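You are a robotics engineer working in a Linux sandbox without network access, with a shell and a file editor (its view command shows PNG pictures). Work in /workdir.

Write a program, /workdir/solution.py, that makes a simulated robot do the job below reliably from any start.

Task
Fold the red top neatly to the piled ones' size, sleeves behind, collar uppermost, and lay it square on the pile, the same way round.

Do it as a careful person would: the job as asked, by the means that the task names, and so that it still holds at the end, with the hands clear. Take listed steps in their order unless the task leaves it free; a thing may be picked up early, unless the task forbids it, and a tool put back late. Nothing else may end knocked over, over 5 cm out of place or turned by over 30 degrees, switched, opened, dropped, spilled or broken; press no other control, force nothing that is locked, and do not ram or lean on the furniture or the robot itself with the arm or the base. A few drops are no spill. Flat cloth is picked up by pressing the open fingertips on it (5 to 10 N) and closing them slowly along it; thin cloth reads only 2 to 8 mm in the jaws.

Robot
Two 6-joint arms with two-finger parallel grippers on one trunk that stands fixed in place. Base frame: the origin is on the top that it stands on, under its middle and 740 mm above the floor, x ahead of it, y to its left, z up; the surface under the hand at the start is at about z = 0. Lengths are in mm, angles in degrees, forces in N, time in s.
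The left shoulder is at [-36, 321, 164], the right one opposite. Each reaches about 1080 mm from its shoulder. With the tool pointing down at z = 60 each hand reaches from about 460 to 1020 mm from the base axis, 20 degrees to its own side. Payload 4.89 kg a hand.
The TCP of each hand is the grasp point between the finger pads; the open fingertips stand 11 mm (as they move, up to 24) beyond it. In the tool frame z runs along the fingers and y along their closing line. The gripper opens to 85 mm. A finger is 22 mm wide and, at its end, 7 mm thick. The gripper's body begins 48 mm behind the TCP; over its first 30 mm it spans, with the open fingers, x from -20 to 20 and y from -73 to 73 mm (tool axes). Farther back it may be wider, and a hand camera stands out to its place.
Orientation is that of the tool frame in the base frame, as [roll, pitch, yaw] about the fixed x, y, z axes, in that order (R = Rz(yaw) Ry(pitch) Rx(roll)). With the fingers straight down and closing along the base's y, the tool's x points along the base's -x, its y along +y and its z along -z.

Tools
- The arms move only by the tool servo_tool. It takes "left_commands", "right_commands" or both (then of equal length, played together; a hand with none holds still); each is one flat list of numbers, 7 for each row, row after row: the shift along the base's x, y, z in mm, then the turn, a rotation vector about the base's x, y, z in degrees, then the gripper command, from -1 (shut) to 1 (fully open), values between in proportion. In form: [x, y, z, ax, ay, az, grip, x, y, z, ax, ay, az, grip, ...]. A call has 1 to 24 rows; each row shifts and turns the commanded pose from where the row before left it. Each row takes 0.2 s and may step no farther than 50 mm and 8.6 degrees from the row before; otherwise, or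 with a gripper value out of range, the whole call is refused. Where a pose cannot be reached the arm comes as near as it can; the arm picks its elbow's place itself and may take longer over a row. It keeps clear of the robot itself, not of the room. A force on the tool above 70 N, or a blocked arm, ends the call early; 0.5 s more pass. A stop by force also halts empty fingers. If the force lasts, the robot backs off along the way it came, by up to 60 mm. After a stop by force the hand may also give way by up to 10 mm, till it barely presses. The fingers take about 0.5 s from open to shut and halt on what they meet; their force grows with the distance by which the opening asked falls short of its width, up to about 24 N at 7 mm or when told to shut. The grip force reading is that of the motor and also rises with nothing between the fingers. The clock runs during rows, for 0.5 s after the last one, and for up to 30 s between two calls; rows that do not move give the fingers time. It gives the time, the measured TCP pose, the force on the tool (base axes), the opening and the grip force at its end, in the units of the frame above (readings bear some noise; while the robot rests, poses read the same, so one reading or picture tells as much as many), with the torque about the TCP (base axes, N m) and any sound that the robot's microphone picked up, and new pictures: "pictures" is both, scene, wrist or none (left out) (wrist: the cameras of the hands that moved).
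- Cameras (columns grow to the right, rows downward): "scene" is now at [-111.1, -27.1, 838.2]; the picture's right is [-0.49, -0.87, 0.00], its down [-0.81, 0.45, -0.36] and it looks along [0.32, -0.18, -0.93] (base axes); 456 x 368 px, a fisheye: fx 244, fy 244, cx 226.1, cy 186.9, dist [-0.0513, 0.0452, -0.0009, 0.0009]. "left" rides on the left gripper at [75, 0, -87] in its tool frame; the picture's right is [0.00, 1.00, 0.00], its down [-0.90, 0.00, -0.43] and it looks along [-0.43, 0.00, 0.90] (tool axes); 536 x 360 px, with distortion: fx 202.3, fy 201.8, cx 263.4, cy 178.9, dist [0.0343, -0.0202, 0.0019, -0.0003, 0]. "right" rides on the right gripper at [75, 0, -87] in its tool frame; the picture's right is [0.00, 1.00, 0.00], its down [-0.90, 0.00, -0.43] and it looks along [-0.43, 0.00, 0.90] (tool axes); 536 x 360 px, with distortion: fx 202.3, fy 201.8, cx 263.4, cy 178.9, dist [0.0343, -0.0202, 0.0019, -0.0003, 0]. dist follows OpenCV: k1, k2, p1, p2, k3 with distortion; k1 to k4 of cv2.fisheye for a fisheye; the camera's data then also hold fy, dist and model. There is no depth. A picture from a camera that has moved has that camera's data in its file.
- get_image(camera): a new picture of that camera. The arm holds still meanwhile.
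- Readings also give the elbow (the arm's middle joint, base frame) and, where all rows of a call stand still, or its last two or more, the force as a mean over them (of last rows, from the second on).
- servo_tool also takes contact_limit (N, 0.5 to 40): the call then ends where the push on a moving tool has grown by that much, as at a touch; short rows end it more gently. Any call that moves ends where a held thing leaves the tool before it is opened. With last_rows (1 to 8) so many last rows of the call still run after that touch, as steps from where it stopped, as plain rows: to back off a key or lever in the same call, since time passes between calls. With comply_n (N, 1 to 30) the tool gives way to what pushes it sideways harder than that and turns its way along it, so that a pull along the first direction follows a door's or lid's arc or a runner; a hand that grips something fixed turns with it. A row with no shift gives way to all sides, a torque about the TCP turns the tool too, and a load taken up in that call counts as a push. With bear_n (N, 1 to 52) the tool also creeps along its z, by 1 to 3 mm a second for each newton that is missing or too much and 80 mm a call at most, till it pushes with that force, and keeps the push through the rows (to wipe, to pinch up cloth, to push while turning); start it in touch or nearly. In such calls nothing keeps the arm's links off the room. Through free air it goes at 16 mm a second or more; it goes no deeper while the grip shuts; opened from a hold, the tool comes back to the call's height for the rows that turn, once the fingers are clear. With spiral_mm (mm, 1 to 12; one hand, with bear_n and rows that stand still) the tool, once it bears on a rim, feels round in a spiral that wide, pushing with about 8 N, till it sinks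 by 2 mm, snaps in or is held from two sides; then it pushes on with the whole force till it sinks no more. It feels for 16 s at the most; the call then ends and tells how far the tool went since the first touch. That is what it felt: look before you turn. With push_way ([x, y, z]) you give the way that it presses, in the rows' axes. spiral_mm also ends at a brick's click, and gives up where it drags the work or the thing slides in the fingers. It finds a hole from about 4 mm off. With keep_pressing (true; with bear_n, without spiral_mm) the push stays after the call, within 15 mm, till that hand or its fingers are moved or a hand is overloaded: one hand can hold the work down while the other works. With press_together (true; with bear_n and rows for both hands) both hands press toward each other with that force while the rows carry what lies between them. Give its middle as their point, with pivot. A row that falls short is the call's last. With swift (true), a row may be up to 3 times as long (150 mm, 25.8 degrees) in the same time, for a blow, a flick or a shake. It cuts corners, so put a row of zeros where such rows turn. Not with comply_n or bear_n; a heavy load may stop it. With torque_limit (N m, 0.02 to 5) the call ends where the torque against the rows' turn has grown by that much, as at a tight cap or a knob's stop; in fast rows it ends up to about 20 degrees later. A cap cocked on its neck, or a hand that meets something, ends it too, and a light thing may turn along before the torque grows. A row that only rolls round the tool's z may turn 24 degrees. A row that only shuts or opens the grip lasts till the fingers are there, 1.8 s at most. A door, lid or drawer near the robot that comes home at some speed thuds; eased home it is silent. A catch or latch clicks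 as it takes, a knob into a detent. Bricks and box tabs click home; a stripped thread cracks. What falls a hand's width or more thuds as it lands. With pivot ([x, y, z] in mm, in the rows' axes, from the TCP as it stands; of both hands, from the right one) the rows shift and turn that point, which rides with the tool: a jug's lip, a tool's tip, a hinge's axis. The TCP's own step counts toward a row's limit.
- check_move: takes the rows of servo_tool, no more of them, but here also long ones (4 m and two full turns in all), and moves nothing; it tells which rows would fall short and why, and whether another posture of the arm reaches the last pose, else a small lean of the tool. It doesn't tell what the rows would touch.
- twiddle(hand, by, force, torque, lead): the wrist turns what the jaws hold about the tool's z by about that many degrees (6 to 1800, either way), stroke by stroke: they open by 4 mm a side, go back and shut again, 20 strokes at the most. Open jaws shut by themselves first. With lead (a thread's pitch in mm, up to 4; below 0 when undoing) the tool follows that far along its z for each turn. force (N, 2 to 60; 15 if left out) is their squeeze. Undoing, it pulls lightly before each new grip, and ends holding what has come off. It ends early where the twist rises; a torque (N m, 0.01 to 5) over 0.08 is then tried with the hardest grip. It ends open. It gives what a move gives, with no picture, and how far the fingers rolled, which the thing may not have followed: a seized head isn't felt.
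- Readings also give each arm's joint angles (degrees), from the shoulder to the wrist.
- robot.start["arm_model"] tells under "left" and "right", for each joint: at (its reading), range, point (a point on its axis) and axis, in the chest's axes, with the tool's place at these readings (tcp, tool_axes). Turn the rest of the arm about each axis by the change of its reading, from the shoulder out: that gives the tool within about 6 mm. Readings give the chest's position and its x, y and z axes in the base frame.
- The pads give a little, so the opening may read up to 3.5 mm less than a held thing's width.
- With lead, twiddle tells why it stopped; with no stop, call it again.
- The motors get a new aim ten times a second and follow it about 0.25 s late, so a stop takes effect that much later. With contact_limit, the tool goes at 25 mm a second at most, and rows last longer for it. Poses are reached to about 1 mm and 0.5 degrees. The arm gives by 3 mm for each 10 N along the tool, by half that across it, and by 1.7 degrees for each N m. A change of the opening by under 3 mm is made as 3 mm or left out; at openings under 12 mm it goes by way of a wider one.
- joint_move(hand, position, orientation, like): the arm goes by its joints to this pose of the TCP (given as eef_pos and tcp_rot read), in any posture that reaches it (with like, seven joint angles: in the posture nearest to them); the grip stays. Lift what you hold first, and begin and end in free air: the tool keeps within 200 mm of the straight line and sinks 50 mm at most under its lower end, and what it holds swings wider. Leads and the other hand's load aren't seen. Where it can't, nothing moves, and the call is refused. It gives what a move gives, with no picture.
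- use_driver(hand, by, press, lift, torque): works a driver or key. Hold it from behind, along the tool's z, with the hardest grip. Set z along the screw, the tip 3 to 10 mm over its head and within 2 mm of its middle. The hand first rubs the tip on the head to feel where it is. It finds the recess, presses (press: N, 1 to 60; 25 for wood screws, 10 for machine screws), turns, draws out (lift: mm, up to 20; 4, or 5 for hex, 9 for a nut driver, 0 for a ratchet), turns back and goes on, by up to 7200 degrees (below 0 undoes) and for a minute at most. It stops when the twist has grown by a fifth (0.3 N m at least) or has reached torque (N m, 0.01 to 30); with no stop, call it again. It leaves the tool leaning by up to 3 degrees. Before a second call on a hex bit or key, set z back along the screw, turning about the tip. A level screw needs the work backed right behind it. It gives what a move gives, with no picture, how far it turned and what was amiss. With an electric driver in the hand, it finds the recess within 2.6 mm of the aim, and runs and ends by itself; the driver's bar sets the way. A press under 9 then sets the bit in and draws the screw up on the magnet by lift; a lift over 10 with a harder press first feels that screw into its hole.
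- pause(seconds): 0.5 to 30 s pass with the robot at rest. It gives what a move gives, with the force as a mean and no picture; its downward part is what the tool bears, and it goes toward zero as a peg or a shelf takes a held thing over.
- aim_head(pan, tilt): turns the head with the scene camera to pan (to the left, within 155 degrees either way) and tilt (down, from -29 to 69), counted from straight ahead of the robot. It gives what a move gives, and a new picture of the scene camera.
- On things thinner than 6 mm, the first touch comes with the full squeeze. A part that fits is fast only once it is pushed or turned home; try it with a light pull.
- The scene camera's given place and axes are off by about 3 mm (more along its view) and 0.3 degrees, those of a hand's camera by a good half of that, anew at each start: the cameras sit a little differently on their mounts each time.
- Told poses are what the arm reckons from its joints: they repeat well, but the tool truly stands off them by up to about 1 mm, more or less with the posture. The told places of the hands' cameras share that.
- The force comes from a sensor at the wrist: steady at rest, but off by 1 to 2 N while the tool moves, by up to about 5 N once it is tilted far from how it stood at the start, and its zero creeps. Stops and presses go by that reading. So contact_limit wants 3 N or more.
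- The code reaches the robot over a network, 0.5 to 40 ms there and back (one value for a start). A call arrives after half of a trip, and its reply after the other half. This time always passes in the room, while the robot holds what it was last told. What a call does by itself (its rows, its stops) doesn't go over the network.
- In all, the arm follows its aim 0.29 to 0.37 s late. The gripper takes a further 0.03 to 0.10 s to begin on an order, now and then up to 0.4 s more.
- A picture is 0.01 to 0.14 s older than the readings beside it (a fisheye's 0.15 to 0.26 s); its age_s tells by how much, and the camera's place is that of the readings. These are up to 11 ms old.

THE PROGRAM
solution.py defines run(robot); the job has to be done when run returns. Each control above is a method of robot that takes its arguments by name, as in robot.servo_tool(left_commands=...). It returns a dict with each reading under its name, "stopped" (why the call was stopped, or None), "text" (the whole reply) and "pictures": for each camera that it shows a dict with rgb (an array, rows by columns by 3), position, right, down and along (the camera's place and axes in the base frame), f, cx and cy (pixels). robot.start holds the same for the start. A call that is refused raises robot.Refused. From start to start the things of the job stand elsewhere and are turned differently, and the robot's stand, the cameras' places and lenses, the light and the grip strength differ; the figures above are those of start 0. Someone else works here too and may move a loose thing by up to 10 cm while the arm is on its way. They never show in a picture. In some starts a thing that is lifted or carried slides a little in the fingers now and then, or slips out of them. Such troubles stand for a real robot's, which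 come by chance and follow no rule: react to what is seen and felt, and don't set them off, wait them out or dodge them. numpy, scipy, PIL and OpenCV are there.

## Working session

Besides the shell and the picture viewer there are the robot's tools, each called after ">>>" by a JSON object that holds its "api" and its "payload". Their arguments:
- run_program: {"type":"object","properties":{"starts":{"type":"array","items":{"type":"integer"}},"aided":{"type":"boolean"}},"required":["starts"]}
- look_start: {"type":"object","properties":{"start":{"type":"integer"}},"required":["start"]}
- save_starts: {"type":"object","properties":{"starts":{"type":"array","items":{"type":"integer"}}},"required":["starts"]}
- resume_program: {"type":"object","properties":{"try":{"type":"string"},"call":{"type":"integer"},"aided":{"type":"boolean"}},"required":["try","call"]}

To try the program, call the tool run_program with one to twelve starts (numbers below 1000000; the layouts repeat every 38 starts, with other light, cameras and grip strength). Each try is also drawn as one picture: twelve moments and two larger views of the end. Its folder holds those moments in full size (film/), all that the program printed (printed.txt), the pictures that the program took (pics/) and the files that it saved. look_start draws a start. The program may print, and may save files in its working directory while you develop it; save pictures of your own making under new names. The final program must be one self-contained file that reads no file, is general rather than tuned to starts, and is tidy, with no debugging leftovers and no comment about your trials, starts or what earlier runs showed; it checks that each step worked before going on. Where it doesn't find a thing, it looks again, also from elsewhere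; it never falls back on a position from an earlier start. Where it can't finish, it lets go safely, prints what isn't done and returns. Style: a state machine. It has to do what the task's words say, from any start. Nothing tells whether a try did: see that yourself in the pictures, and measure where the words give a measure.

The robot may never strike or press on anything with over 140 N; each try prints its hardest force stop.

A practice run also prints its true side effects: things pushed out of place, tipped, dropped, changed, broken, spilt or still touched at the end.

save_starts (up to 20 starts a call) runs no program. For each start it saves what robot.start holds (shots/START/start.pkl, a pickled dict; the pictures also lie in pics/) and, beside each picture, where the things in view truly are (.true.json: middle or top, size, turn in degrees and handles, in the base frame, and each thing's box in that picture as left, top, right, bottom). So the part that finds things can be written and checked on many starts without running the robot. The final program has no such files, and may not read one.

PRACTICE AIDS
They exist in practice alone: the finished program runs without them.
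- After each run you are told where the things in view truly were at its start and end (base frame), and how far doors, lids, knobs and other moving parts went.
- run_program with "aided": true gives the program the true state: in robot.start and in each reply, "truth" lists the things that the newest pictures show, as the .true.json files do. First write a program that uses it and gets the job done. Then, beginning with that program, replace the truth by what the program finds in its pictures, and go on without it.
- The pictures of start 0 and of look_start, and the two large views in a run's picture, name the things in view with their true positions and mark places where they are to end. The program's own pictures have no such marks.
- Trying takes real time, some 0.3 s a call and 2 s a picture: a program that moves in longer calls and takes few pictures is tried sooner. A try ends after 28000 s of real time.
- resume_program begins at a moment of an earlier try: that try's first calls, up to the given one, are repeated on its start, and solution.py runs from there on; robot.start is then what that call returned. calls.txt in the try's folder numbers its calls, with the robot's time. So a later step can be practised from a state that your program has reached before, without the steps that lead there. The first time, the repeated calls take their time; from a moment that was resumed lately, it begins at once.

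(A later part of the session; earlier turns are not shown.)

View /workdir/dev/v.png

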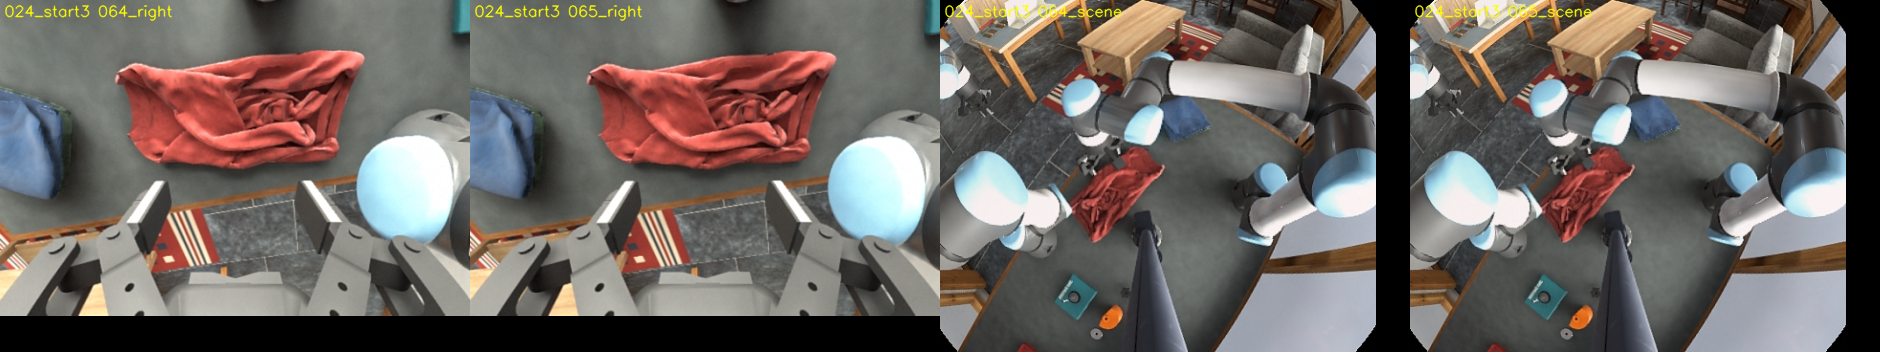

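```bash
cd /workdir && wc -l src/*.py dev/exp.py && cat src/a_base.py
```

```text
  438 src/a_base.py
  260 src/b_arms.py
  305 src/c_see.py
  500 src/d_job.py
  106 src/z_dev.py
  198 dev/exp.py
 1807 total
"""Fold the red top and lay it on the pile.

The top is shaken out by hanging it from its cuffs and then from its hem, laid face
down, folded in at the sides and in half, and carried to the pile. Lengths are in mm
and angles in degrees, in the base frame.
"""
import contextlib
import functools
import itertools
from dataclasses import dataclass, field, replace

import cv2
import numpy as np
from scipy import ndimage
from scipy.spatial.transform import Rotation

# The top, lying flat.
BODY_LENGTH, HEM_WIDTH, CHEST_WIDTH = 415.0, 283.0, 330.0

LEFT, RIGHT = 'left', 'right'
HANDS = (LEFT, RIGHT)
SIDE = {LEFT: 1, RIGHT: -1}
OTHER = {LEFT: RIGHT, RIGHT: LEFT}


class Setback(Exception):
    """A step did not work."""


class NoRoom(Setback):
    """A move was not begun because the arms have no room for it."""


class Slip(Setback):
    """A hand lost the cloth."""


# ---------------------------------------------------------------- plane geometry

def toward(angle):
    return np.array([np.cos(np.radians(angle)), np.sin(np.radians(angle))])


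def heading(vector):
    return float(np.degrees(np.arctan2(vector[1], vector[0])))


def wrap(angle, near=0.0, period=360.0):
    return (angle - near + period / 2) % period - period / 2 + near


def length(vector):
    return np.linalg.norm(vector, axis=-1)


def at(xy, z):
    return np.array([xy[0], xy[1], z], float)


@dataclass
class Frame:
    """Axes on the table: `along` the heading and `across` it, to the left."""
    origin: np.ndarray
    heading: float

    @property
    def axes(self):
        return np.array([toward(self.heading), toward(self.heading + 90)])

    def place(self, along, across=0.0):
        return self.origin + np.stack(np.broadcast_arrays(along, across), -1) @ self.axes

    def local(self, xy):
        return (np.asarray(xy)[..., :2] - self.origin) @ self.axes.T

    def moved(self, along=0.0, across=0.0, turn=0.0):
        return Frame(self.place(along, across), self.heading + turn)


# ---------------------------------------------------------------- model of the robot

ARM_BASE = np.array([60.0, 420.0, 164.0])
SHOULDER_SWEEP, FREE_PAN = 218.0, 150.0
UPPER_ARM, FOREARM, WRIST_LINK, TOOL_LENGTH = 425.0, 392.0, 100.0, 242.0
RADIUS = dict(fingers=32, body=56, flange=52, camera=32, wrist=60, knuckle=60, forearm=55,
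              elbow=75, upper=78, shoulder=88, base=92, pole=28, foot=45)
ARM_RADIUS = dict(RADIUS, fingers=29, body=53, camera=27, knuckle=63, upper=94, shoulder=100)  # arm to arm
TRUNK = dict(pole=((0, 0, 100), (-160, 0, 800)), foot=((-45, 0, 60), (45, 0, 60)))
HAND_PARTS = ('fingers', 'body', 'flange', 'camera', 'wrist', 'knuckle')
SELF_PAIRS = (list(itertools.product(HAND_PARTS, ('upper', 'shoulder', 'base')))
              + list(itertools.product(('fingers', 'body', 'camera'), ('forearm',)))
              + list(itertools.product(HAND_PARTS + ('forearm', 'elbow', 'upper'), ('pole',)))
              + list(itertools.product(HAND_PARTS, ('foot',))))
ARM_PAIRS = (list(itertools.product(HAND_PARTS + ('forearm', 'elbow'), repeat=2))
             + list(itertools.product(HAND_PARTS + ('forearm',), ('upper', 'shoulder', 'base')))
             + list(itertools.product(('upper', 'shoulder'), HAND_PARTS + ('forearm',))))


def finger_reach(width):
    """How far the fingertips stand beyond the TCP at this opening."""
    return np.sqrt(57.5 ** 2 - (width / 2 - 5) ** 2) - 33.2


def tool_turn(yaw, leans):
    """Fingers down and closing across `yaw`, the wrist then tipped toward each lean."""
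    leans = np.atleast_2d(leans)
    tip = Rotation.from_rotvec(np.c_[-leans[:, 1], leans[:, 0], 0 * leans[:, 0]], degrees=True)
    return tip.as_matrix() @ Rotation.from_euler('yz', [180, yaw], degrees=True).as_matrix()


def tcp_for(point, turns, width, standoff=0.0):
    """The TCP that puts the lowest corner of the fingertips at the height of `point`."""
    tcp = point - turns[..., 2] * (finger_reach(width) + standoff)
    tcp[..., 2] += 11 * abs(turns[..., 2, 0]) + (width / 2 + 3) * abs(turns[..., 2, 1])
    return tcp


def dot(a, b):
    return a[0] * b[0] + a[1] * b[1] + a[2] * b[2]


def link_distance(one, two):
    u, v, w = one[1] - one[0], two[1] - two[0], one[0] - two[0]
    uu, uv, vv, uw, vw = dot(u, u), dot(u, v), dot(v, v), dot(u, w), dot(v, w)
    s = np.clip((uv * vw - vv * uw) / (uu * vv - uv * uv + 1), 0, 1)
    t = np.clip((uv * s + vw) / vv, 0, 1)
    s = np.clip((uv * t - uw) / uu, 0, 1)
    gap = w + s * u - t * v
    return np.sqrt(dot(gap, gap))


def posture(hand, tcps, turns):
    """Joint angles, room left in the joints (mm) and link segments for many tool poses."""
    mirror = np.array([[1], [SIDE[hand]], [1]], np.float32)
    tcp, x, z = (v.T.astype(np.float32) * mirror for v in (tcps, turns[:, :, 0], turns[:, :, 2]))
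    base, up = ARM_BASE.astype(np.float32)[:, None], np.float32([[0], [0], [1]])
    wrist = tcp - TOOL_LENGTH * z
    radius = np.hypot(*(wrist - base)[:2])
    pan = -np.arctan2(wrist[1] - base[1], wrist[0] - base[0]) - np.arcsin(np.minimum(134 / radius, 1))
    ahead = np.array([np.cos(pan), -np.sin(pan), 0 * pan])
    outward = np.array([np.sin(pan), np.cos(pan), 0 * pan])
    link = np.cross(z, outward, axis=0)
    sine = np.sqrt(dot(link, link))
    link = link / (sine + 1e-6)
    knuckle = wrist - WRIST_LINK * link
    far, high = dot(knuckle - base, ahead), knuckle[2] - base[2]
    span = np.hypot(far, high)
    bend = np.arccos(np.clip((span ** 2 - UPPER_ARM ** 2 - FOREARM ** 2) / (2 * UPPER_ARM * FOREARM), -1, 1))
    lift = np.arctan2(far, high) - np.arctan2(FOREARM * np.sin(bend), UPPER_ARM + FOREARM * np.cos(bend))
    elbow = base + UPPER_ARM * (np.sin(lift) * ahead + np.cos(lift) * up)
    joints = np.degrees([pan, lift, bend, np.arctan2(link[2], dot(link, ahead)) + lift + bend,
                         np.arctan2(sine, dot(z, outward)),
                         np.arctan2(dot(np.cross(link, x, axis=0), z), -dot(link, x))])
    joints[3] = wrap(joints[3], 103)
    room = np.min([radius - 160, UPPER_ARM + FOREARM - 5 - span, 3 * (160 - joints[2]),
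                   3 * (joints[1] + 90), 3 * (165 - abs(joints[3] - 103)),
                   3 * (78 - abs(joints[4] - 90)), 3 * (174 - abs(joints[5]))], 0)
    camera, shoulder, hub = tcp + 75 * x, base - 138 * outward, base + 0 * tcp
    links = dict(fingers=(tcp + 15 * z, tcp - 50 * z), body=(tcp - 60 * z, tcp - 130 * z),
                 flange=(tcp - 170 * z, wrist), camera=(camera - 87 * z, camera - 95 * z),
                 wrist=(wrist, knuckle), knuckle=(knuckle, knuckle + 127 * outward),
                 forearm=(knuckle + 127 * outward, elbow - 7 * outward),
                 elbow=(elbow - 138 * outward, elbow - 7 * outward),
                 upper=(shoulder, elbow - 138 * outward), shoulder=(hub, shoulder),
                 base=(hub, hub * (1 - up)))
    return joints, room, {name: np.array(ends) * mirror for name, ends in links.items()}


def clearance(one, two, pairs, radius=RADIUS, enough=40.0):
    """The least gap between the given pairs of links; gaps wider than `enough` are not told apart."""
    boxes = [{name: (ends.min((0, 2)), ends.max((0, 2))) for name, ends in links.items()} for links in (one, two)]
    gap = np.full(one['wrist'].shape[-1], enough)
    for a, b in pairs:
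        apart = np.maximum(boxes[0][a][0] - boxes[1][b][1], boxes[1][b][0] - boxes[0][a][1])
        if length(np.maximum(apart, 0)) < radius[a] + radius[b] + enough:
            gap = np.minimum(gap, link_distance(one[a], two[b]) - radius[a] - radius[b])
    return gap


# ---------------------------------------------------------------- the room

@dataclass
class Edge:
    """An edge of the table; `normal` points off it."""
    normal: np.ndarray
    offset: float
    walled: bool = False

    def inside(self, xy):
        return self.offset - np.asarray(xy) @ self.normal


@dataclass
class Pile:
    """The top of the pile; the frame's heading runs from the fold to the collar."""
    frame: Frame
    length: float
    width: float
    height: float

    def distance(self, xy):
        beyond = abs(self.frame.local(xy)) - [self.length / 2, self.width / 2]
        return length(np.maximum(beyond, 0)) + np.minimum(beyond.max(-1), 0)


@dataclass
class Room:
    edges: list = field(default_factory=list)
    pile: Pile = None
    pan_limit: dict = field(default_factory=lambda: dict.fromkeys(HANDS, FREE_PAN))

    def on_table(self, xy):
        return np.min([edge.inside(xy) for edge in self.edges], 0)

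    def off_robot(self, xy):
        xy = np.asarray(xy)
        foot = np.hypot(xy[..., 0] - np.clip(xy[..., 0], -45, 45), xy[..., 1]) - RADIUS['foot']
        return np.minimum(foot, np.hypot(xy[..., 0] - ARM_BASE[0], abs(xy[..., 1]) - ARM_BASE[1]) - 85)

    def free(self, xy):
        """Distance from a place on the table to whatever bounds the work space."""
        return np.min([self.on_table(xy), self.off_robot(xy), self.pile.distance(xy), 400 - abs(xy[..., 1])], 0)

    def gap(self, hand, joints, links, fingertips=()):
        gaps = [4 * (self.pan_limit[hand] - joints[0])]
        if self.pile is not None:
            gaps += [2 * np.maximum(self.pile.distance(tip) - 14, tip[:, 2] - self.pile.height + 5) for tip in fingertips]
        for name, radius in (('body', 28), ('flange', 48), ('camera', 26), ('wrist', 58), ('knuckle', 58)):
            for end in links[name]:
                gap = end[2] - radius
                if self.pile is not None:
                    beside = np.maximum(self.pile.distance(end[:2].T), 0)
                    gap = np.minimum(gap, np.hypot(beside, np.maximum(end[2] - self.pile.height, 0)) - radius)
                gaps.append(gap)
        for edge in self.edges:
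            if edge.walled:
                gaps += [edge.inside(links[name][1][:2].T) + 25 - RADIUS[name]
                         for name in HAND_PARTS + ('elbow', 'upper')]
        return np.min(gaps, 0)


# ---------------------------------------------------------------- motion planning

LEVEL, FREE, ANY = 'level', 'free', 'any'
LEAN_GRID = np.array([(7.5 * i + 3.75 * (j % 2), 6.5 * j) for i in range(-12, 13) for j in range(-13, 14)])
LEAN_GRID = LEAN_GRID[length(LEAN_GRID) < 84]


@dataclass
class Way:
    """A waypoint of the fingertips. The planner picks the wrist's lean: with the closing
    line LEVEL, moderately FREE, or ANY, and near the `liked` one; a vector fixes it. With a
    standoff the fingers point at the place from that far away. No rows: a point passed on the way."""
    point: np.ndarray
    yaw: float
    lean: object = FREE
    width: float = 0.0
    speed: float = 48.0
    rows: int = 1
    standoff: float = 0.0
    liked: object = None

    def pose(self):
        turn = tool_turn(self.yaw, self.lean)[0]
        return tcp_for(self.point, turn, self.width, self.standoff), turn

    def raised(self, height, **changes):
        return replace(self, point=self.point + [0, 0, height], **changes)

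    def leans(self):
        if not isinstance(self.lean, str):
            return np.atleast_2d(self.lean).astype(float)
        if self.lean == LEVEL:
            return np.arange(-60, 66, 5)[:, None] * toward(self.yaw)
        return LEAN_GRID if self.lean == ANY else LEAN_GRID[length(LEAN_GRID) < 62]


def refine(tracks, spacing=90.0, turn=30.0):
    """Add waypoints, in step for both hands, so that none lies far from the one before."""
    fine = {hand: [ways[0]] for hand, ways in tracks.items()}
    for i in range(1, len(next(iter(tracks.values())))):
        legs = {hand: ways[i - 1:i + 1] for hand, ways in tracks.items()}
        parts = int(np.ceil(max(max(length(b.point - a.point) / spacing, abs(b.yaw - a.yaw) / turn, 1)
                                for a, b in legs.values())))
        for hand, (a, b) in legs.items():
            lean = ANY if any(isinstance(w.lean, str) and w.lean == ANY for w in (a, b)) else FREE
            fine[hand] += [Way(a.point + (b.point - a.point) * f, a.yaw + (b.yaw - a.yaw) * f, lean,
                               b.width, b.speed, 0)
                           for f in np.arange(1, parts) / parts] + [b]
    return fine


def tightness(gap):
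    return (np.maximum(22 - gap, 0) / 8) ** 2 + 30 * np.maximum(4 - gap, 0) ** 0.5


class Track:
    """All the leans that one hand may take along its waypoints, and what each costs."""

    def __init__(self, room, hand, ways):
        self.hand, self.ways = hand, ways
        leans = [way.leans() for way in ways]
        turns = [tool_turn(way.yaw, lean) for way, lean in zip(ways, leans)]
        tcps = np.concatenate([tcp_for(way.point, turn, way.width, way.standoff)
                               for way, turn in zip(ways, turns)])
        stage = np.repeat(np.arange(len(ways)), [len(lean) for lean in leans])
        strain = np.concatenate([length(lean) / 40 if way.liked is None else length(lean - way.liked) / 14
                                 for way, lean in zip(ways, leans)])
        leans, turns = np.concatenate(leans), np.concatenate(turns)
        joints, slack, links = posture(hand, tcps, turns)
        trunk = {name: np.float32(ends)[:, :, None] for name, ends in TRUNK.items()}
        widths = np.array([way.width for way in ways], float)[stage, None]
        fingertips = [tcps + finger_reach(widths) * turns[..., 2] + sign * (widths / 2 + 4) * turns[..., 1]
                      for sign in (1, -1)]
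        gap = np.min([slack, room.gap(hand, joints, links, fingertips),
                      clearance(links, {**links, **trunk}, SELF_PAIRS)], 0)
        best = np.array([gap[stage == i].max() for i in range(len(ways))])
        keep = gap >= np.minimum(best[stage] - 20, 0)
        self.stage, self.leans, self.gap, self.joints = stage[keep], leans[keep], gap[keep], joints.T[keep]
        self.links = {name: ends[..., keep] for name, ends in links.items()}
        self.cost = strain[keep] ** 2 + 2 * turns[keep, 2, 1] ** 2 + tightness(self.gap)
        self.groups = [np.flatnonzero(self.stage == i) for i in range(len(ways))]

    def steps(self):
        return [self.step_cost(a, b) for a, b in zip(self.groups, self.groups[1:])]

    def step_cost(self, a, b):
        tip = ((self.leans[a, None] - self.leans[b]) ** 2).sum(-1)
        jump = abs(self.joints[a, None, 3::2] - self.joints[b, 3::2]).max(-1)
        return tip / 200 + np.maximum(jump - 60, 0) ** 2 / 20

    def solve(self, rival=None):
        """The cheapest choice of leans, given the other arm's links at each waypoint."""
        cost, gap = self.cost, self.gap
        if rival is not None:
            stage = np.minimum(self.stage, rival['wrist'].shape[-1] - 1)
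            apart = clearance(self.links, {name: ends[..., stage] for name, ends in rival.items()}, ARM_PAIRS, ARM_RADIUS)
            cost, gap = cost + tightness(apart), np.minimum(gap, apart)
        total, back = cost[self.groups[0]], []
        for step, group in zip(self.steps, self.groups[1:]):
            through = total[:, None] + step
            back.append(through.argmin(0))
            total = through.min(0) + cost[group]
        choice = [total.argmin()]
        for pointers in reversed(back):
            choice.append(pointers[choice[-1]])
        picks = np.array([group[i] for group, i in zip(self.groups, reversed(choice))])
        wraps = len(picks) > 1 and abs(np.diff(self.joints[picks], axis=0)).max() > 120
        ahead = picks if isinstance(self.ways[0].lean, str) or len(picks) == 1 else picks[1:]
        return Plan({self.hand: [replace(way, lean=self.leans[i]) for way, i in zip(self.ways, picks)]},
                    total.min(), -99.0 if wraps else gap[ahead].min(),
                    {name: ends[..., picks] for name, ends in self.links.items()})


@dataclass
class Plan:
    ways: dict
    cost: float
    gap: float
    links: dict = None

    @property
    def sound(self):
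        return self.gap > -4


def plan_together(left, right):
    """Let two tracks give way to each other in turn."""
    best = None
    for first, second in ((left, right), (right, left)):
        two = second.solve(first.solve().links)
        one = first.solve(two.links)
        two = second.solve(one.links)
        plan = Plan({**one.ways, **two.ways}, one.cost + two.cost, min(one.gap, two.gap))
        if best is None or plan.cost < best.cost:
            best = plan
        if best.gap > 10:
            break
    return best


def flipped(ways, turn):
    return [replace(way, yaw=way.yaw + turn) for way in ways]


def plan_tracks(room, tracks, rival=None, flips=(0,)):
    """Plan the tracks of one or both hands; `flips` are the turns of the grip to try."""
    options = {hand: [Track(room, hand, flipped(ways, turn)) for turn in flips] for hand, ways in tracks.items()}
    if len(options) == 1:
        return min((track.solve(rival) for track in next(iter(options.values()))), key=lambda plan: plan.cost)
    alone = {track: track.solve().cost for hand in HANDS for track in options[hand]}
    best = None
    for pair in sorted(itertools.product(options[LEFT], options[RIGHT]), key=lambda p: alone[p[0]] + alone[p[1]]):
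        if best is None or alone[pair[0]] + alone[pair[1]] < 0.8 * best.cost:
            plan = plan_together(*pair)
            best = plan if best is None or plan.cost < best.cost else best
    return best


class Places:
    """Chooses where on the table a step is done."""

    GRID = np.mgrid[40:860:20, -440:480:20].reshape(2, -1).T.astype(float)

    def __init__(self, room):
        self.room = room
        cells = np.mgrid[0:881:40, -480:481:40]
        leans = np.array([size * toward(way) for size in (15, 35, 55) for way in range(0, 360, 45)])
        self.effort = {}
        for hand in HANDS:
            track = Track(room, hand, [Way(at(xy, 0), -90 * SIDE[hand], leans) for xy in cells.reshape(2, -1).T])
            self.effort[hand] = np.reshape([track.cost[group].min() for group in track.groups], cells.shape[1:])

    def reach(self, hand, xy):
        """Roughly how hard it is for a hand to work at places on the table."""
        return ndimage.map_coordinates(np.minimum(self.effort[hand], 200), ((xy + [0, 480]) / 40).T, order=1, cval=200)

    def choose(self, needs, headings, poses, bias=None, tries=5):
        """The best frame and its cost. `needs` lists (along, across, room wanted, weight);
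        `poses(frame)` lists the key poses of the hands there."""
        needs, found = np.array(needs, float), []
        for angle in headings:
            origin = Frame(np.zeros(2), angle)
            free = self.room.free(self.GRID[:, None] + origin.place(needs[:, 0], needs[:, 1]))
            cramp = (needs[:, 3] * (np.maximum(needs[:, 2] - free, 0) / 10) ** 2).max(1)
            cramp = cramp + (0 if bias is None else bias(self.GRID, angle))
            rough = cramp + sum(self.reach(hand, self.GRID + way.point[:2]) / (1 + way.point[2] / 100)
                                for pose in poses(origin) for hand, way in pose.items())
            for _ in range(2):
                i = rough.argmin()
                found.append((rough[i], cramp[i], Frame(self.GRID[i], angle)))
                rough = np.where(length(self.GRID - self.GRID[i]) < 35, np.inf, rough)
        rated = [(cramp + sum(plan_tracks(self.room, {hand: [way] for hand, way in pose.items()}, flips=(0, 180)).cost
                              for pose in poses(frame)), frame)
                 for _, cramp, frame in sorted(found, key=lambda option: option[0])[:tries]]
        cost, frame = min(rated, key=lambda option: option[0])
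        return frame, cost
```

```bash
cd /workdir && cat src/b_arms.py
```

```text
# ---------------------------------------------------------------- moving the hands

OPEN, FAST = 85.0, 120.0
TRAVEL_HEIGHT = 115.0
HOLDS = 0.6  # a wider opening of shut fingers means that they hold cloth


def way_of(tcp, turn, width):
    """The waypoint that stands for a tool pose."""
    back = -turn[:, 2]
    lean = np.degrees(np.arccos(np.clip(back[2], -1, 1))) * toward(heading(back))
    upright = tool_turn(0, lean)[0].T @ turn
    return Way(tcp - tcp_for(np.zeros(3), turn, width), -heading(upright[:, 0]), lean, width)


def blend(ways, times, time):
    """The tool pose and opening at a moment of a planned path."""
    point, yaw, lean, width = (np.array([np.interp(time, times, column) for column in np.atleast_2d(values.T)])
                               for values in (np.array([getattr(way, name) for way in ways], float)
                                              for name in ('point', 'yaw', 'lean', 'width')))
    return (*Way(point, yaw[0], lean, width[0]).pose(), width[0])


def step_between(one, two):
    return np.r_[two[0] - one[0], Rotation.from_matrix(two[1] @ one[1].T).as_rotvec(degrees=True)]


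def rows_needed(step, speed):
    return max(length(step[:3]) / speed, length(step[3:]) / (8.4 * max(1, speed / 48)))


def sample(paths):
    """Rows of servo_tool along the planned paths of one or both hands."""
    lead = next(iter(paths.values()))
    poses = {hand: [way.pose() for way in ways] for hand, ways in paths.items()}
    times = np.cumsum([0] + [max(rows_needed(step_between(*p[i - 1:i + 1]), lead[i].speed) + 1e-6
                                 for p in poses.values()) for i in range(1, len(lead))])
    stops = [0] + [i for i in range(1, len(lead)) if lead[i].rows or i == len(lead) - 1]
    rows = {hand: [] for hand in paths}
    for start, end in zip(stops, stops[1:]):
        for count in itertools.count(max(lead[end].rows, int(np.ceil(times[end] - times[start] - 0.15)), 1)):
            part = {}
            for hand, ways in paths.items():
                marks = [blend(ways, times, t) for t in np.linspace(times[start], times[end], count + 1)]
                part[hand] = [np.r_[step_between(a, b), b[2] / 42.5 - 1] for a, b in zip(marks, marks[1:])]
            if all(rows_needed(row[:6], 146) <= 1 for new in part.values() for row in new):
                break
        for hand in paths:
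            rows[hand] += part[hand]
    return rows


class Arms:
    """Plans and plays moves, and keeps the commanded poses and the newest readings."""

    def __init__(self, robot, room):
        self.robot, self.room = robot, room
        self.reading, self.pictures = robot.start, {}
        self.here, self.holding = {}, set()
        for hand in HANDS:
            self.settle(hand, min(self.opening(hand), OPEN))

    def opening(self, hand):
        return self.reading[hand + '_width']

    def force(self, hand):
        return np.array(self.reading[hand + '_wrist_force'], float)

    def measured(self, hand):
        return (np.array(self.reading[hand + '_eef_pos'], float),
                Rotation.from_euler('xyz', self.reading[hand + '_tcp_rot'], degrees=True).as_matrix())

    def settle(self, hand, width):
        """Go on from where the hand really is."""
        way = way_of(*self.measured(hand), width)
        self.here[hand] = replace(way, yaw=wrap(way.yaw, self.here.get(hand, way).yaw))

    def links(self, hand):
        tcp, turn = self.here[hand].pose()
        return posture(hand, tcp[None], turn[None])[2]

    def rival(self, hands):
        return self.links(OTHER[next(iter(hands))]) if len(hands) == 1 else None

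    def plan(self, tracks, flips=(0,)):
        return plan_tracks(self.room, refine(tracks), self.rival(tracks), flips)

    def plan_on(self, tracks):
        """Plan from where the hands are."""
        return self.plan({hand: [self.here[hand], *ways] for hand, ways in tracks.items()})

    def play(self, paths, pictures=None, **options):
        """Move through waypoints with fixed leans. Tells why the move was stopped, if it was."""
        rows = sample({hand: [self.here[hand], *ways] for hand, ways in paths.items()})
        count = len(next(iter(rows.values())))
        for first in range(0, count, 24):
            call = {hand + '_commands': np.ravel(part[first:first + 24]).tolist() for hand, part in rows.items()}
            if any(rows_needed(row[:6], 48) > 1.01 for part in rows.values() for row in part[first:first + 24]):
                call['swift'] = True
            if pictures and first + 24 >= count:
                call['pictures'] = pictures
            self.reading = self.robot.servo_tool(**call, **options)
            self.pictures = self.reading.get('pictures') or {}
            if self.reading['stopped']:
                break
        stopped = self.reading['stopped']
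        for hand, ways in paths.items():
            self.here[hand] = replace(ways[-1], rows=1, liked=None)
            astray = length(self.measured(hand)[0] - ways[-1].pose()[0])
            if self.reading['stopped'] or astray > 15:
                note('ASTRAY', hand, round(astray), ways[-1].point, ways[-1].lean)  #D
                self.settle(hand, ways[-1].width)
                stopped = stopped or 'the arm fell short'
        if any(self.opening(hand) < HOLDS for hand in self.holding):
            self.holding = {hand for hand in self.holding if self.opening(hand) >= HOLDS}
            raise Slip('the cloth slipped out of the fingers')
        return stopped

    def run(self, paths, pictures=None):
        stopped = self.play(paths, pictures)
        if stopped:
            raise Setback(f'a move was stopped: {stopped}')

    def follow(self, plan, pictures=None):
        explain(self, plan)  #D
        if plan.gap < -14:
            raise NoRoom('there is no room for a move')
        self.run({hand: ways[1:] for hand, ways in plan.ways.items()}, pictures)

    def carry(self, tracks, pictures=None):
        self.follow(self.plan_on(tracks), pictures)

    def routes(self, hand, goal, detour):
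        """Ways to a goal through free air: up, across and down, turning either way round."""
        start = self.here[hand]
        rise, arrive = (way.raised(max(TRAVEL_HEIGHT - way.point[2], 0), lean=ANY, width=goal.width,
                                   speed=FAST, rows=0, liked=None) for way in (start, goal))
        arrive = arrive if arrive.point[2] > goal.point[2] else replace(arrive, lean=goal.lean)
        rise = rise if rise.point[2] > start.point[2] else replace(rise, lean=start.lean, width=start.width)
        near = wrap(goal.yaw, start.yaw)
        for yaw in (near, near - np.copysign(360, near - start.yaw)):
            middle = (rise.point + arrive.point) / 2 if detour is None else detour * [1, SIDE[hand], 1]
            yield [replace(rise, width=start.width),
                   Way(middle, (start.yaw + yaw) / 2, ANY, goal.width, FAST, 0),
                   replace(arrive, yaw=yaw), replace(goal, yaw=yaw, speed=FAST if goal.point[2] > 80 else 50, rows=1)]

    def route(self, goals):
        best = None
        for detour in (None, np.array([480.0, 260.0, 330.0])):
            tracks = {}
            for hand, goal in goals.items():
                options = []
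                for ways in self.routes(hand, goal, detour):
                    plan = plan_tracks(self.room, refine({hand: [self.here[hand], *ways]}))
                    options.append((plan.cost, ways))
                    if plan.gap > 0:
                        break
                tracks[hand] = min(options, key=lambda option: option[0])[1]
            plan = self.plan_on(tracks)
            best = plan if best is None or plan.cost < best.cost else best
            if best.sound:
                break
        return best

    def travel(self, goals, pictures=None):
        """Bring empty hands to their goals, one after the other if they would meet."""
        plan = self.route(goals)
        if len(goals) == 1:
            return self.follow(plan, pictures)
        if plan.gap > 4 and not self.play({hand: ways[1:] for hand, ways in plan.ways.items()}, pictures):
            return None
        order = sorted(goals, key=lambda hand: self.route({hand: goals[hand]}).cost)
        try:
            self.follow(self.route({order[0]: goals[order[0]]}))
        except Setback:
            order.append(order[0])
        for hand in order[1:]:
            self.follow(self.route({hand: goals[hand]}), pictures)

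    def rest(self, hand):
        return Way(np.array([450.0, 470.0 * SIDE[hand], 330.0]), 0.0, (0.0, 0.0), self.here[hand].width)

    def resting_links(self, hand):
        tcp, turn = self.rest(hand).pose()
        return posture(hand, tcp[None], turn[None])[2]

    def park(self, hands=HANDS, pictures=None):
        goals = {hand: self.rest(hand) for hand in hands if length(self.here[hand].point - self.rest(hand).point) > 10}
        if goals:
            self.travel(goals, pictures)
        else:
            self.pictures = {}

    def view(self, hand, point, distance, yaw, flips=(0, 180)):
        """A pose from which the hand's camera has a point in the middle of its free view."""
        goal = Way(point, yaw, FREE, OPEN, standoff=distance - 100)
        way = plan_tracks(self.room, {hand: [goal]}, self.links(OTHER[hand]), flips).ways[hand][0]
        return way_of(*way.pose(), OPEN)

    def pinch(self, grips, shut=None):
        """Set the open fingertips on the cloth at the planned grips and shut them, there or at `shut`."""
        idle = {hand: self.rest(hand) for hand in HANDS if hand not in grips and hand not in self.holding}
        self.travel({**idle, **{hand: way.raised(24) for hand, way in grips.items()}})
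        paths = {}
        for hand, way in grips.items():
            way = replace(way, speed=48, rows=1)
            self.here[hand] = replace(self.here[hand], yaw=way.yaw)
            shift = shut[hand] - way.point if shut else np.zeros(3)
            stages = ((0, 1), (0, 1), (0.5, 1), (1, 0.5), (1, 0)) if shut else ((0, 1), (0, 1), (0, 1), (0, 0))
            paths[hand] = [replace(way, point=way.point + moved * shift, width=share * way.width) for moved, share in stages]
        self.run(paths)
        self.holding |= {hand for hand in grips if self.opening(hand) >= HOLDS}
        if not self.holding >= set(grips):
            raise Setback('a pinch caught no cloth')

    def pinch_any(self, options, flips=(0, 180, 25, -25)):
        """Pinch at the best of (hand, grip, extra cost); tells which hand did."""
        rated = []
        for hand, grip, extra in options:
            column = [grip.raised(TRAVEL_HEIGHT, lean=FREE), grip.raised(45, lean=FREE), grip]
            rival = self.links(OTHER[hand]) if OTHER[hand] in self.holding else self.resting_links(OTHER[hand])
            plan = plan_tracks(self.room, {hand: column}, rival, flips)
            if plan.gap > -14:
                rated.append((plan.cost + extra, hand, plan.ways[hand][-1]))
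        for _, hand, grip in sorted(rated, key=lambda option: option[0])[:3]:
            with contextlib.suppress(NoRoom):
                self.pinch({hand: grip})
                return hand
        raise NoRoom('the cloth lies out of reach')

    def pinch_for(self, grips, tracks):
        """Pinch in such a way that the arms can go on along the tracks; gives the plan for these."""
        plan = self.plan({hand: [grips[hand], *tracks[hand]] for hand in grips}, (0, 180))
        if not plan.sound:
            explain(self, plan)  #D
        if plan.gap < -14:
            raise NoRoom('the cloth lies out of reach')
        self.pinch({hand: ways[0] for hand, ways in plan.ways.items()})
        return plan

    def release(self, hands, width=24.0, height=70.0, drift=(0, 0)):
        """Open a little and draw the fingers out upward."""
        self.holding -= set(hands)
        opened = {hand: replace(self.here[hand], width=width, speed=48, liked=np.array(self.here[hand].lean))
                  for hand in hands}
        plan = self.plan_on({hand: [way.raised(0.5), way.raised(0.5),
                                    replace(way, point=way.point + at(0.7 * np.array(drift), 30), lean=ANY, rows=0),
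                                    replace(way, point=way.point + at(drift, height), lean=ANY, liked=None)]
                             for hand, way in opened.items()})
        self.run({hand: ways[1:] for hand, ways in plan.ways.items()})

    def look(self, camera):
        if camera not in self.pictures:
            self.pictures = {**self.pictures, **self.robot.get_image(camera=camera)['pictures']}
        return self.pictures[camera]

    def aim_head(self, pan, tilt):
        self.pictures = self.robot.aim_head(pan=pan, tilt=tilt)['pictures']
```

```bash
cd /workdir && cat src/c_see.py
```

```text
# ---------------------------------------------------------------- seeing

PILE_HEIGHT = 50.0
FINGER_ROW = 0.56  # below this share of a hand camera's picture the fingers are in the way


def project(camera, points):
    """Pixel columns and rows of points; far off the picture for those out of view."""
    ray = np.asarray(points, float) - camera['position']
    x, y, z = (ray @ np.asarray(camera[axis]) for axis in ('right', 'down', 'along'))
    k = camera['dist']
    if camera['model'] == 'fisheye':
        radius = np.hypot(x, y) + 1e-9
        angle = np.arctan2(radius, z)
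        scale = angle * np.polyval([*k[3::-1], 1], angle ** 2) / radius
        u, v, visible = x * scale, y * scale, angle < 1.3
    else:
        x, y = x / np.maximum(z, 1), y / np.maximum(z, 1)
        r2 = np.minimum(x * x + y * y, 9)
        scale = np.polyval([k[4], k[1], k[0], 1], r2)
        u = x * scale + 2 * k[2] * x * y + k[3] * (r2 + 2 * x * x)
        v = y * scale + k[2] * (r2 + 2 * y * y) + 2 * k[3] * x * y
        visible = (z > 1) & (r2 < 3.3)
    return (np.where(visible, camera['cx'] + camera['f'] * u, -1e3).astype(np.float32),
            np.where(visible, camera['cy'] + camera['fy'] * v, -1e3).astype(np.float32))


def open_view(arms, name):
    """The pixels of a camera that the robot does not hide."""
    camera = arms.look(name)
    clear = np.ones(camera['rgb'].shape[:2], np.uint8)
    if name != 'scene':
        clear[int(FINGER_ROW * len(clear)):] = 0
    links = [(part, ends[..., 0]) for hand in HANDS if hand != name for part, ends in arms.links(hand).items()]
    for part, ends in links + [(part, np.array(ends)) for part, ends in TRUNK.items()]:
        points = np.linspace(*ends, 14)
        for u, v, distance in zip(*project(camera, points), length(points - camera['position'])):
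            if u > -900 and distance > 200:
                cv2.circle(clear, (int(u), int(v)), int(0.9 * RADIUS[part] * camera['f'] / distance), 0, -1)
    return clear


def tints(rgb):
    """Redness and blueness as log ratios to green, and the log of green."""
    red, green, blue = np.log(np.moveaxis(np.maximum(rgb, 0).astype(np.float32), -1, 0) + 4)
    return np.stack([red - green, blue - green, green], -1)


def table_tint(arms, name, clear):
    """The tints of the bare table in a camera's newest picture."""
    camera = arms.look(name)
    xy = np.mgrid[-100:900:12, -500:500:12].reshape(2, -1).T
    xy = xy[arms.room.on_table(xy) > 20] if arms.room.edges else xy[length(xy - [150, 0]) < 260]
    u, v = (np.round(c).astype(int) for c in project(camera, np.c_[xy, np.zeros(len(xy))]))
    inside = (u >= 0) & (v >= 0) & (u < clear.shape[1]) & (v < clear.shape[0])
    u, v = u[inside], v[inside]
    samples = tints(camera['rgb'][v, u][clear[v, u] > 0])
    grey = samples[(abs(samples[:, 0] + 0.06) < 0.2) & (abs(samples[:, 1]) < 0.17)]
    return np.median(grey, 0) if len(grey) > 10 else np.array([-0.06, 0.0, 4.6])


class Sheet:
    """A camera's newest picture as seen from straight above, on a grid in a frame.

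    Rows run along the frame and columns across it; tints are relative to the table."""

    def __init__(self, arms, name, frame, along, across, step, height=0.0):
        self.frame, self.step = frame, step
        self.along, self.across = np.arange(*along, step), np.arange(*across, step)
        self.xy = frame.place(self.along[:, None], self.across)
        camera, clear = arms.look(name), open_view(arms, name)
        pixels = project(camera, np.dstack([self.xy, np.full(self.xy.shape[:2], height)]))
        self.seen = cv2.remap(clear, *pixels, cv2.INTER_NEAREST) > 0
        self.rgb = cv2.remap(camera['rgb'].astype(np.float32), *pixels, cv2.INTER_CUBIC)
        self.tint = tints(self.rgb) - table_tint(arms, name, clear)
        self.on_table = arms.room.on_table(self.xy) > 0 if arms.room.edges else self.seen
        self.in_front = (self.xy[..., 0] > -60) & (abs(self.xy[..., 1]) < 520)

    def filled_from(self, other):
        """Take what this view does not show from another view on the same grid."""
        self.tint = np.where(self.seen[..., None], self.tint, other.tint)
        self.rgb = np.where(self.seen[..., None], self.rgb, other.rgb)
        self.seen = self.seen | other.seen
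        return self

    def smooth(self, sigma):
        return np.moveaxis(cv2.GaussianBlur(self.tint, (0, 0), max(sigma / self.step, 0.5)), -1, 0)

    def red(self):
        redness, blueness, _ = self.smooth(1.2)
        return self.largest((redness > 0.42) & (blueness > -0.22) & self.seen & self.on_table & self.in_front, 5)

    def blue(self):
        redness, blueness, _ = self.smooth(1.5)
        return self.largest((blueness > 0.16) & (redness < -0.05) & (redness > -0.6) & self.seen & self.on_table, 9)

    def disc(self, diameter):
        size = 2 * int(diameter / self.step / 2) + 1
        return cv2.getStructuringElement(cv2.MORPH_ELLIPSE, (size, size))

    def largest(self, mask, speck):
        mask = cv2.morphologyEx(mask.astype(np.uint8), cv2.MORPH_CLOSE, self.disc(speck))
        labels, count = ndimage.label(cv2.morphologyEx(mask, cv2.MORPH_OPEN, self.disc(speck)))
        if not count:
            return labels > 0
        return ndimage.binary_fill_holes(labels == np.bincount(labels.flat)[1:].argmax() + 1)

    def read(self, image, xy):
        """The values of an image on this grid at places on the table."""
        cells = (self.frame.local(xy) - [self.along[0], self.across[0]]) / self.step
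        return ndimage.map_coordinates(image.astype(np.float32), np.moveaxis(cells, -1, 0), order=1)

    def area(self, mask):
        return mask.sum() * self.step ** 2

    def outline(self, mask):
        """The border of a region as points one step apart, anticlockwise seen from above."""
        contour = max(cv2.findContours(mask.astype(np.uint8), cv2.RETR_EXTERNAL, cv2.CHAIN_APPROX_NONE)[0], key=len)
        points = ndimage.gaussian_filter1d(self.xy[contour[:, 0, 1], contour[:, 0, 0]], 1.0, axis=0, mode='wrap')
        points = np.r_[points, points[:1]]
        run = np.r_[0, np.cumsum(length(np.diff(points, axis=0)))]
        return np.column_stack([np.interp(np.arange(0, run[-1], self.step), run, c) for c in points.T])


BASE = Frame(np.zeros(2), 0.0)


def overview(arms, height=0.0):
    return Sheet(arms, 'scene', BASE, (-400, 1000), (-900, 700), 4, height)


def find_edges(sheet):
    """The table's edges, from its wooden rim; the window stands behind the brightest one."""
    redness, blueness, brightness = sheet.smooth(2)
    wood = (redness > 0.14) & (redness < 0.7) & (blueness < -0.13) & sheet.seen
    bare = (abs(redness) < 0.13) & (abs(blueness) < 0.11) & sheet.seen
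    rows, columns = np.nonzero(wood & ~cv2.morphologyEx(wood.astype(np.uint8), cv2.MORPH_OPEN, sheet.disc(38)).astype(bool))

    def shifted(image, shift):
        i, j = np.round(shift / sheet.step).astype(int)
        return image[np.clip(rows + i, 0, image.shape[0] - 1), np.clip(columns + j, 0, image.shape[1] - 1)]

    def rim(angle):
        normal = toward(angle)
        offsets = sheet.xy[rows, columns] @ normal
        votes = shifted(bare, -24 * normal) & shifted(bare, -60 * normal) & (offsets > 10)
        counts = ndimage.uniform_filter1d(np.bincount((offsets[votes] / 4).astype(int), minlength=4) * 3.0, 3)
        return counts.max(), 4 * counts.argmax() + 2, votes & (abs(offsets - 4 * counts.argmax()) < 14)

    first = max(np.arange(0, 360, 0.5), key=lambda angle: rim(angle)[0])
    edges, light = [], []
    for angle in first + np.arange(0, 360, 90):
        count, offset, votes = rim(angle)
        if count > 110:
            edges.append(Edge(toward(angle), offset - 4.0))
            light.append(np.median(shifted(brightness, 90 * toward(angle))[votes]))
    if edges and max(light) > 0.15:
        edges[int(np.argmax(light))].walled = True
    return edges


def find_spindle(sheet):
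    """Where the spindle of the brush stand rises from its teal plate; None without a stand."""
    redness, blueness, _ = sheet.smooth(3)
    plate = sheet.largest((redness < -0.45) & (abs(blueness) < 0.2) & sheet.seen & sheet.on_table, 12)
    if sheet.area(plate) > 3000:
        return np.array(cv2.minAreaRect(sheet.xy[plate].astype(np.float32))[0])
    return None


def pan_limit(hand, spindle):
    """How far a shoulder may swing inward before it meets the spindle."""
    if spindle is not None:
        away = spindle * [1, SIDE[hand]] - ARM_BASE[:2]
        if length(away) < SHOULDER_SWEEP and away[0] < 0:
            return heading(-away[::-1]) - 17.5
    return FREE_PAN


def fit_rectangle(sheet, mask, near):
    """Frame, length and width of the rectangle that fits a region, headed within 45 degrees of `near`."""
    border = sheet.outline(mask)
    rough = cv2.minAreaRect(border.astype(np.float32))
    frame = Frame(np.array(rough[0]), wrap(rough[2], near, 90))
    for _ in range(2):
        local = frame.local(border)
        half, sides, slopes = abs(local).max(0), [], []
        for axis, sign in itertools.product((0, 1), (-1, 1)):
            on = (sign * local[:, axis] > 0.4 * half[axis]) & (abs(local[:, 1 - axis]) < 0.7 * half[1 - axis])
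            if on.sum() < 5:
                return frame, 2 * half[0], 2 * half[1]
            sides.append(np.median(local[on, axis]))
            slopes.append(np.polyfit(local[on, 1 - axis], local[on, axis], 1)[0] * (2 * axis - 1))
        frame = frame.moved((sides[0] + sides[1]) / 2, (sides[2] + sides[3]) / 2, np.degrees(np.median(slopes)))
    return frame, sides[1] - sides[0] + sheet.step, sides[3] - sides[2] + sheet.step


def seam_darkness(sheet, frame, alongs, acrosses, radii, half=36.0):
    """How dark the clearest thin arc is that has its lowest point at one of the given places."""
    light = cv2.GaussianBlur(np.log(np.maximum(sheet.rgb, 0).sum(-1) + 10), (0, 0), 1.3 / sheet.step)
    along, across, radius = (grid.reshape(-1, 1) for grid in np.meshgrid(alongs, acrosses, radii))
    angle = np.linspace(-half, half, 25) / radius
    on, inside, outside = (sheet.read(light, frame.place(along + radius - (radius + off) * np.cos(angle),
                                                         across + (radius + off) * np.sin(angle)))
                           for off in (0, -5, 5))
    darkness = np.clip(np.minimum(inside, outside) - on, -0.04, 0.04).mean(1)
    note('   seam', 1000 * darkness.max(), *[g[darkness.argmax(), 0] for g in (along, across, radius)])  #D
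    return darkness.max()


def find_pile(sheet, near):
    """The top of the pile, headed toward its collar, and how much clearer that is than any other side."""
    mask = sheet.blue()
    if not 24000 < sheet.area(mask) < 52000:
        return None, 0.0
    frame, *size = fit_rectangle(sheet, mask, near)
    seams = [seam_darkness(sheet, frame.moved(turn=90 * quarter), np.arange(18, 44, 1.5), np.arange(-12, 13, 3), (46, 52, 58))
             for quarter in range(4)]
    quarter = int(np.argmax(seams))
    pile = Pile(frame.moved(turn=90 * quarter), size[quarter % 2], size[1 - quarter % 2], PILE_HEIGHT)
    return pile, seams[quarter] - sorted(seams)[-2]


def find_tip(sheet, mask, away):
    """Where to pinch the end of the cloth that lies farthest from `away`, its heading, and the end."""
    points = sheet.xy[mask]
    end = points[length(points - away).argmax()]
    near, farther = (points[length(points - end) < reach].mean(0) for reach in (48, 110))
    return near, heading(farther - near), end


def find_hanging_body(camera, middle, sideways):
    """The body that hangs between the hands: its offset from their middle, its width and its depth."""
    across, drop = np.arange(-300, 301, 3.0), np.arange(75, 400, 3.0)
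    points = middle + across[:, None] * sideways - drop[:, None, None] * [0, 0, 1]
    tint = cv2.GaussianBlur(tints(cv2.remap(camera['rgb'], *project(camera, points), cv2.INTER_LINEAR)), (0, 0), 1)
    central = abs(across) < 40
    redness, _, brightness = np.moveaxis(tint - np.median(tint[:20, central], (0, 1)), -1, 0)
    cloth = (abs(redness) < 0.3) & (abs(brightness) < 0.42) & (tint[..., 0] > 0.3)
    cloth = cv2.morphologyEx(cloth.astype(np.uint8), cv2.MORPH_CLOSE, np.ones((7, 1), np.uint8))
    depths = drop[0] + 3 * np.cumprod(cloth, 0).sum(0)
    depth = np.median(depths[central])
    body = across[abs(depths - depth) < 35]
    return (np.median(body), 3.0 * len(body), depth) if len(body) else (0.0, 0.0, depth)


def find_corners(sheet, mask, leg=36.0):
    """The outward corners of a region's border, with its directions before and after each."""
    border = sheet.outline(mask)
    count = int(leg / sheet.step)
    before, after = border - np.roll(border, count, 0), np.roll(border, -count, 0) - border
    turn = wrap(np.degrees(np.arctan2(after[:, 1], after[:, 0]) - np.arctan2(before[:, 1], before[:, 0])))
    peaks = np.flatnonzero((turn == ndimage.maximum_filter1d(turn, count, mode='wrap')) & (turn > 32))
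    return border, peaks, turn


def find_hem(sheet, mask):
    """The hem as a frame in its middle that heads into the cloth, its width, and how ill it fits."""
    border, peaks, turn = find_corners(sheet, mask)
    best = None
    for i, j in itertools.permutations(peaks, 2):
        width = length(border[j] - border[i])
        run = (j - i) % len(border)
        if not 0.68 * HEM_WIDTH < width < 1.1 * HEM_WIDTH or run * sheet.step > 1.35 * width:
            continue
        frame = Frame((border[i] + border[j]) / 2, heading(border[j] - border[i]) + 90)
        edge = frame.local(np.roll(border, -i, 0)[:run])
        misfit = (((width - HEM_WIDTH) / 18) ** 2 + np.mean(edge[:, 0] ** 2) / 150
                  + ((turn[i] - 82) / 28) ** 2 + ((turn[j] - 82) / 28) ** 2)
        if best is None or misfit < best[2]:
            best = frame, width, misfit
    return best


def border_run(sheet, mask, frame, across, reach):
    """How far the region runs on along the frame from its origin, at places across it."""
    along = np.arange(0, reach, 1.0)
    inside = sheet.read(mask, frame.place(along[:, None], across)) > 0.5
    return np.cumprod(inside, 0).sum(0).astype(float)


def find_neck(sheet, mask, start):
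    """A frame between the collar's tips, which lie some way along `start`, and how ill the outline fits."""
    across = np.arange(-84, 85, 3.0)
    shape = np.where(abs(across) < 50, -16 * (1 - (across / 50) ** 2), -0.55 * np.maximum(abs(across) - 54, 0))
    best = None
    for shift in np.arange(-60, 61, 2.0):
        above = border_run(sheet, mask, start, across + shift, 200) - shape
        slope, top = np.polyfit(across, above, 1)
        slope = np.clip(slope, -0.2, 0.2)
        misfit = np.std(above - slope * across)
        if top > 25 and (best is None or misfit < best[1]):
            best = start.moved(top, shift, -np.degrees(np.arctan(slope))), misfit
    return best or (start, np.inf)


def front_shows(sheet, mask, neck):
    """Above 0 if the collar's seam runs deep as on the front, below 0 if shallow as on the back."""
    bottom = np.median(border_run(sheet, mask, neck.moved(-70), np.arange(-12, 13, 3.0), 100)) - 70
    across = np.arange(-9, 10, 3)
    front = seam_darkness(sheet, neck.moved(bottom), np.arange(-44, -28, 1.0), across, (52, 60, 70))
    back = seam_darkness(sheet, neck.moved(bottom), np.arange(-25, -14, 1.0), across, (80, 100, 130))
    return front - back
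```

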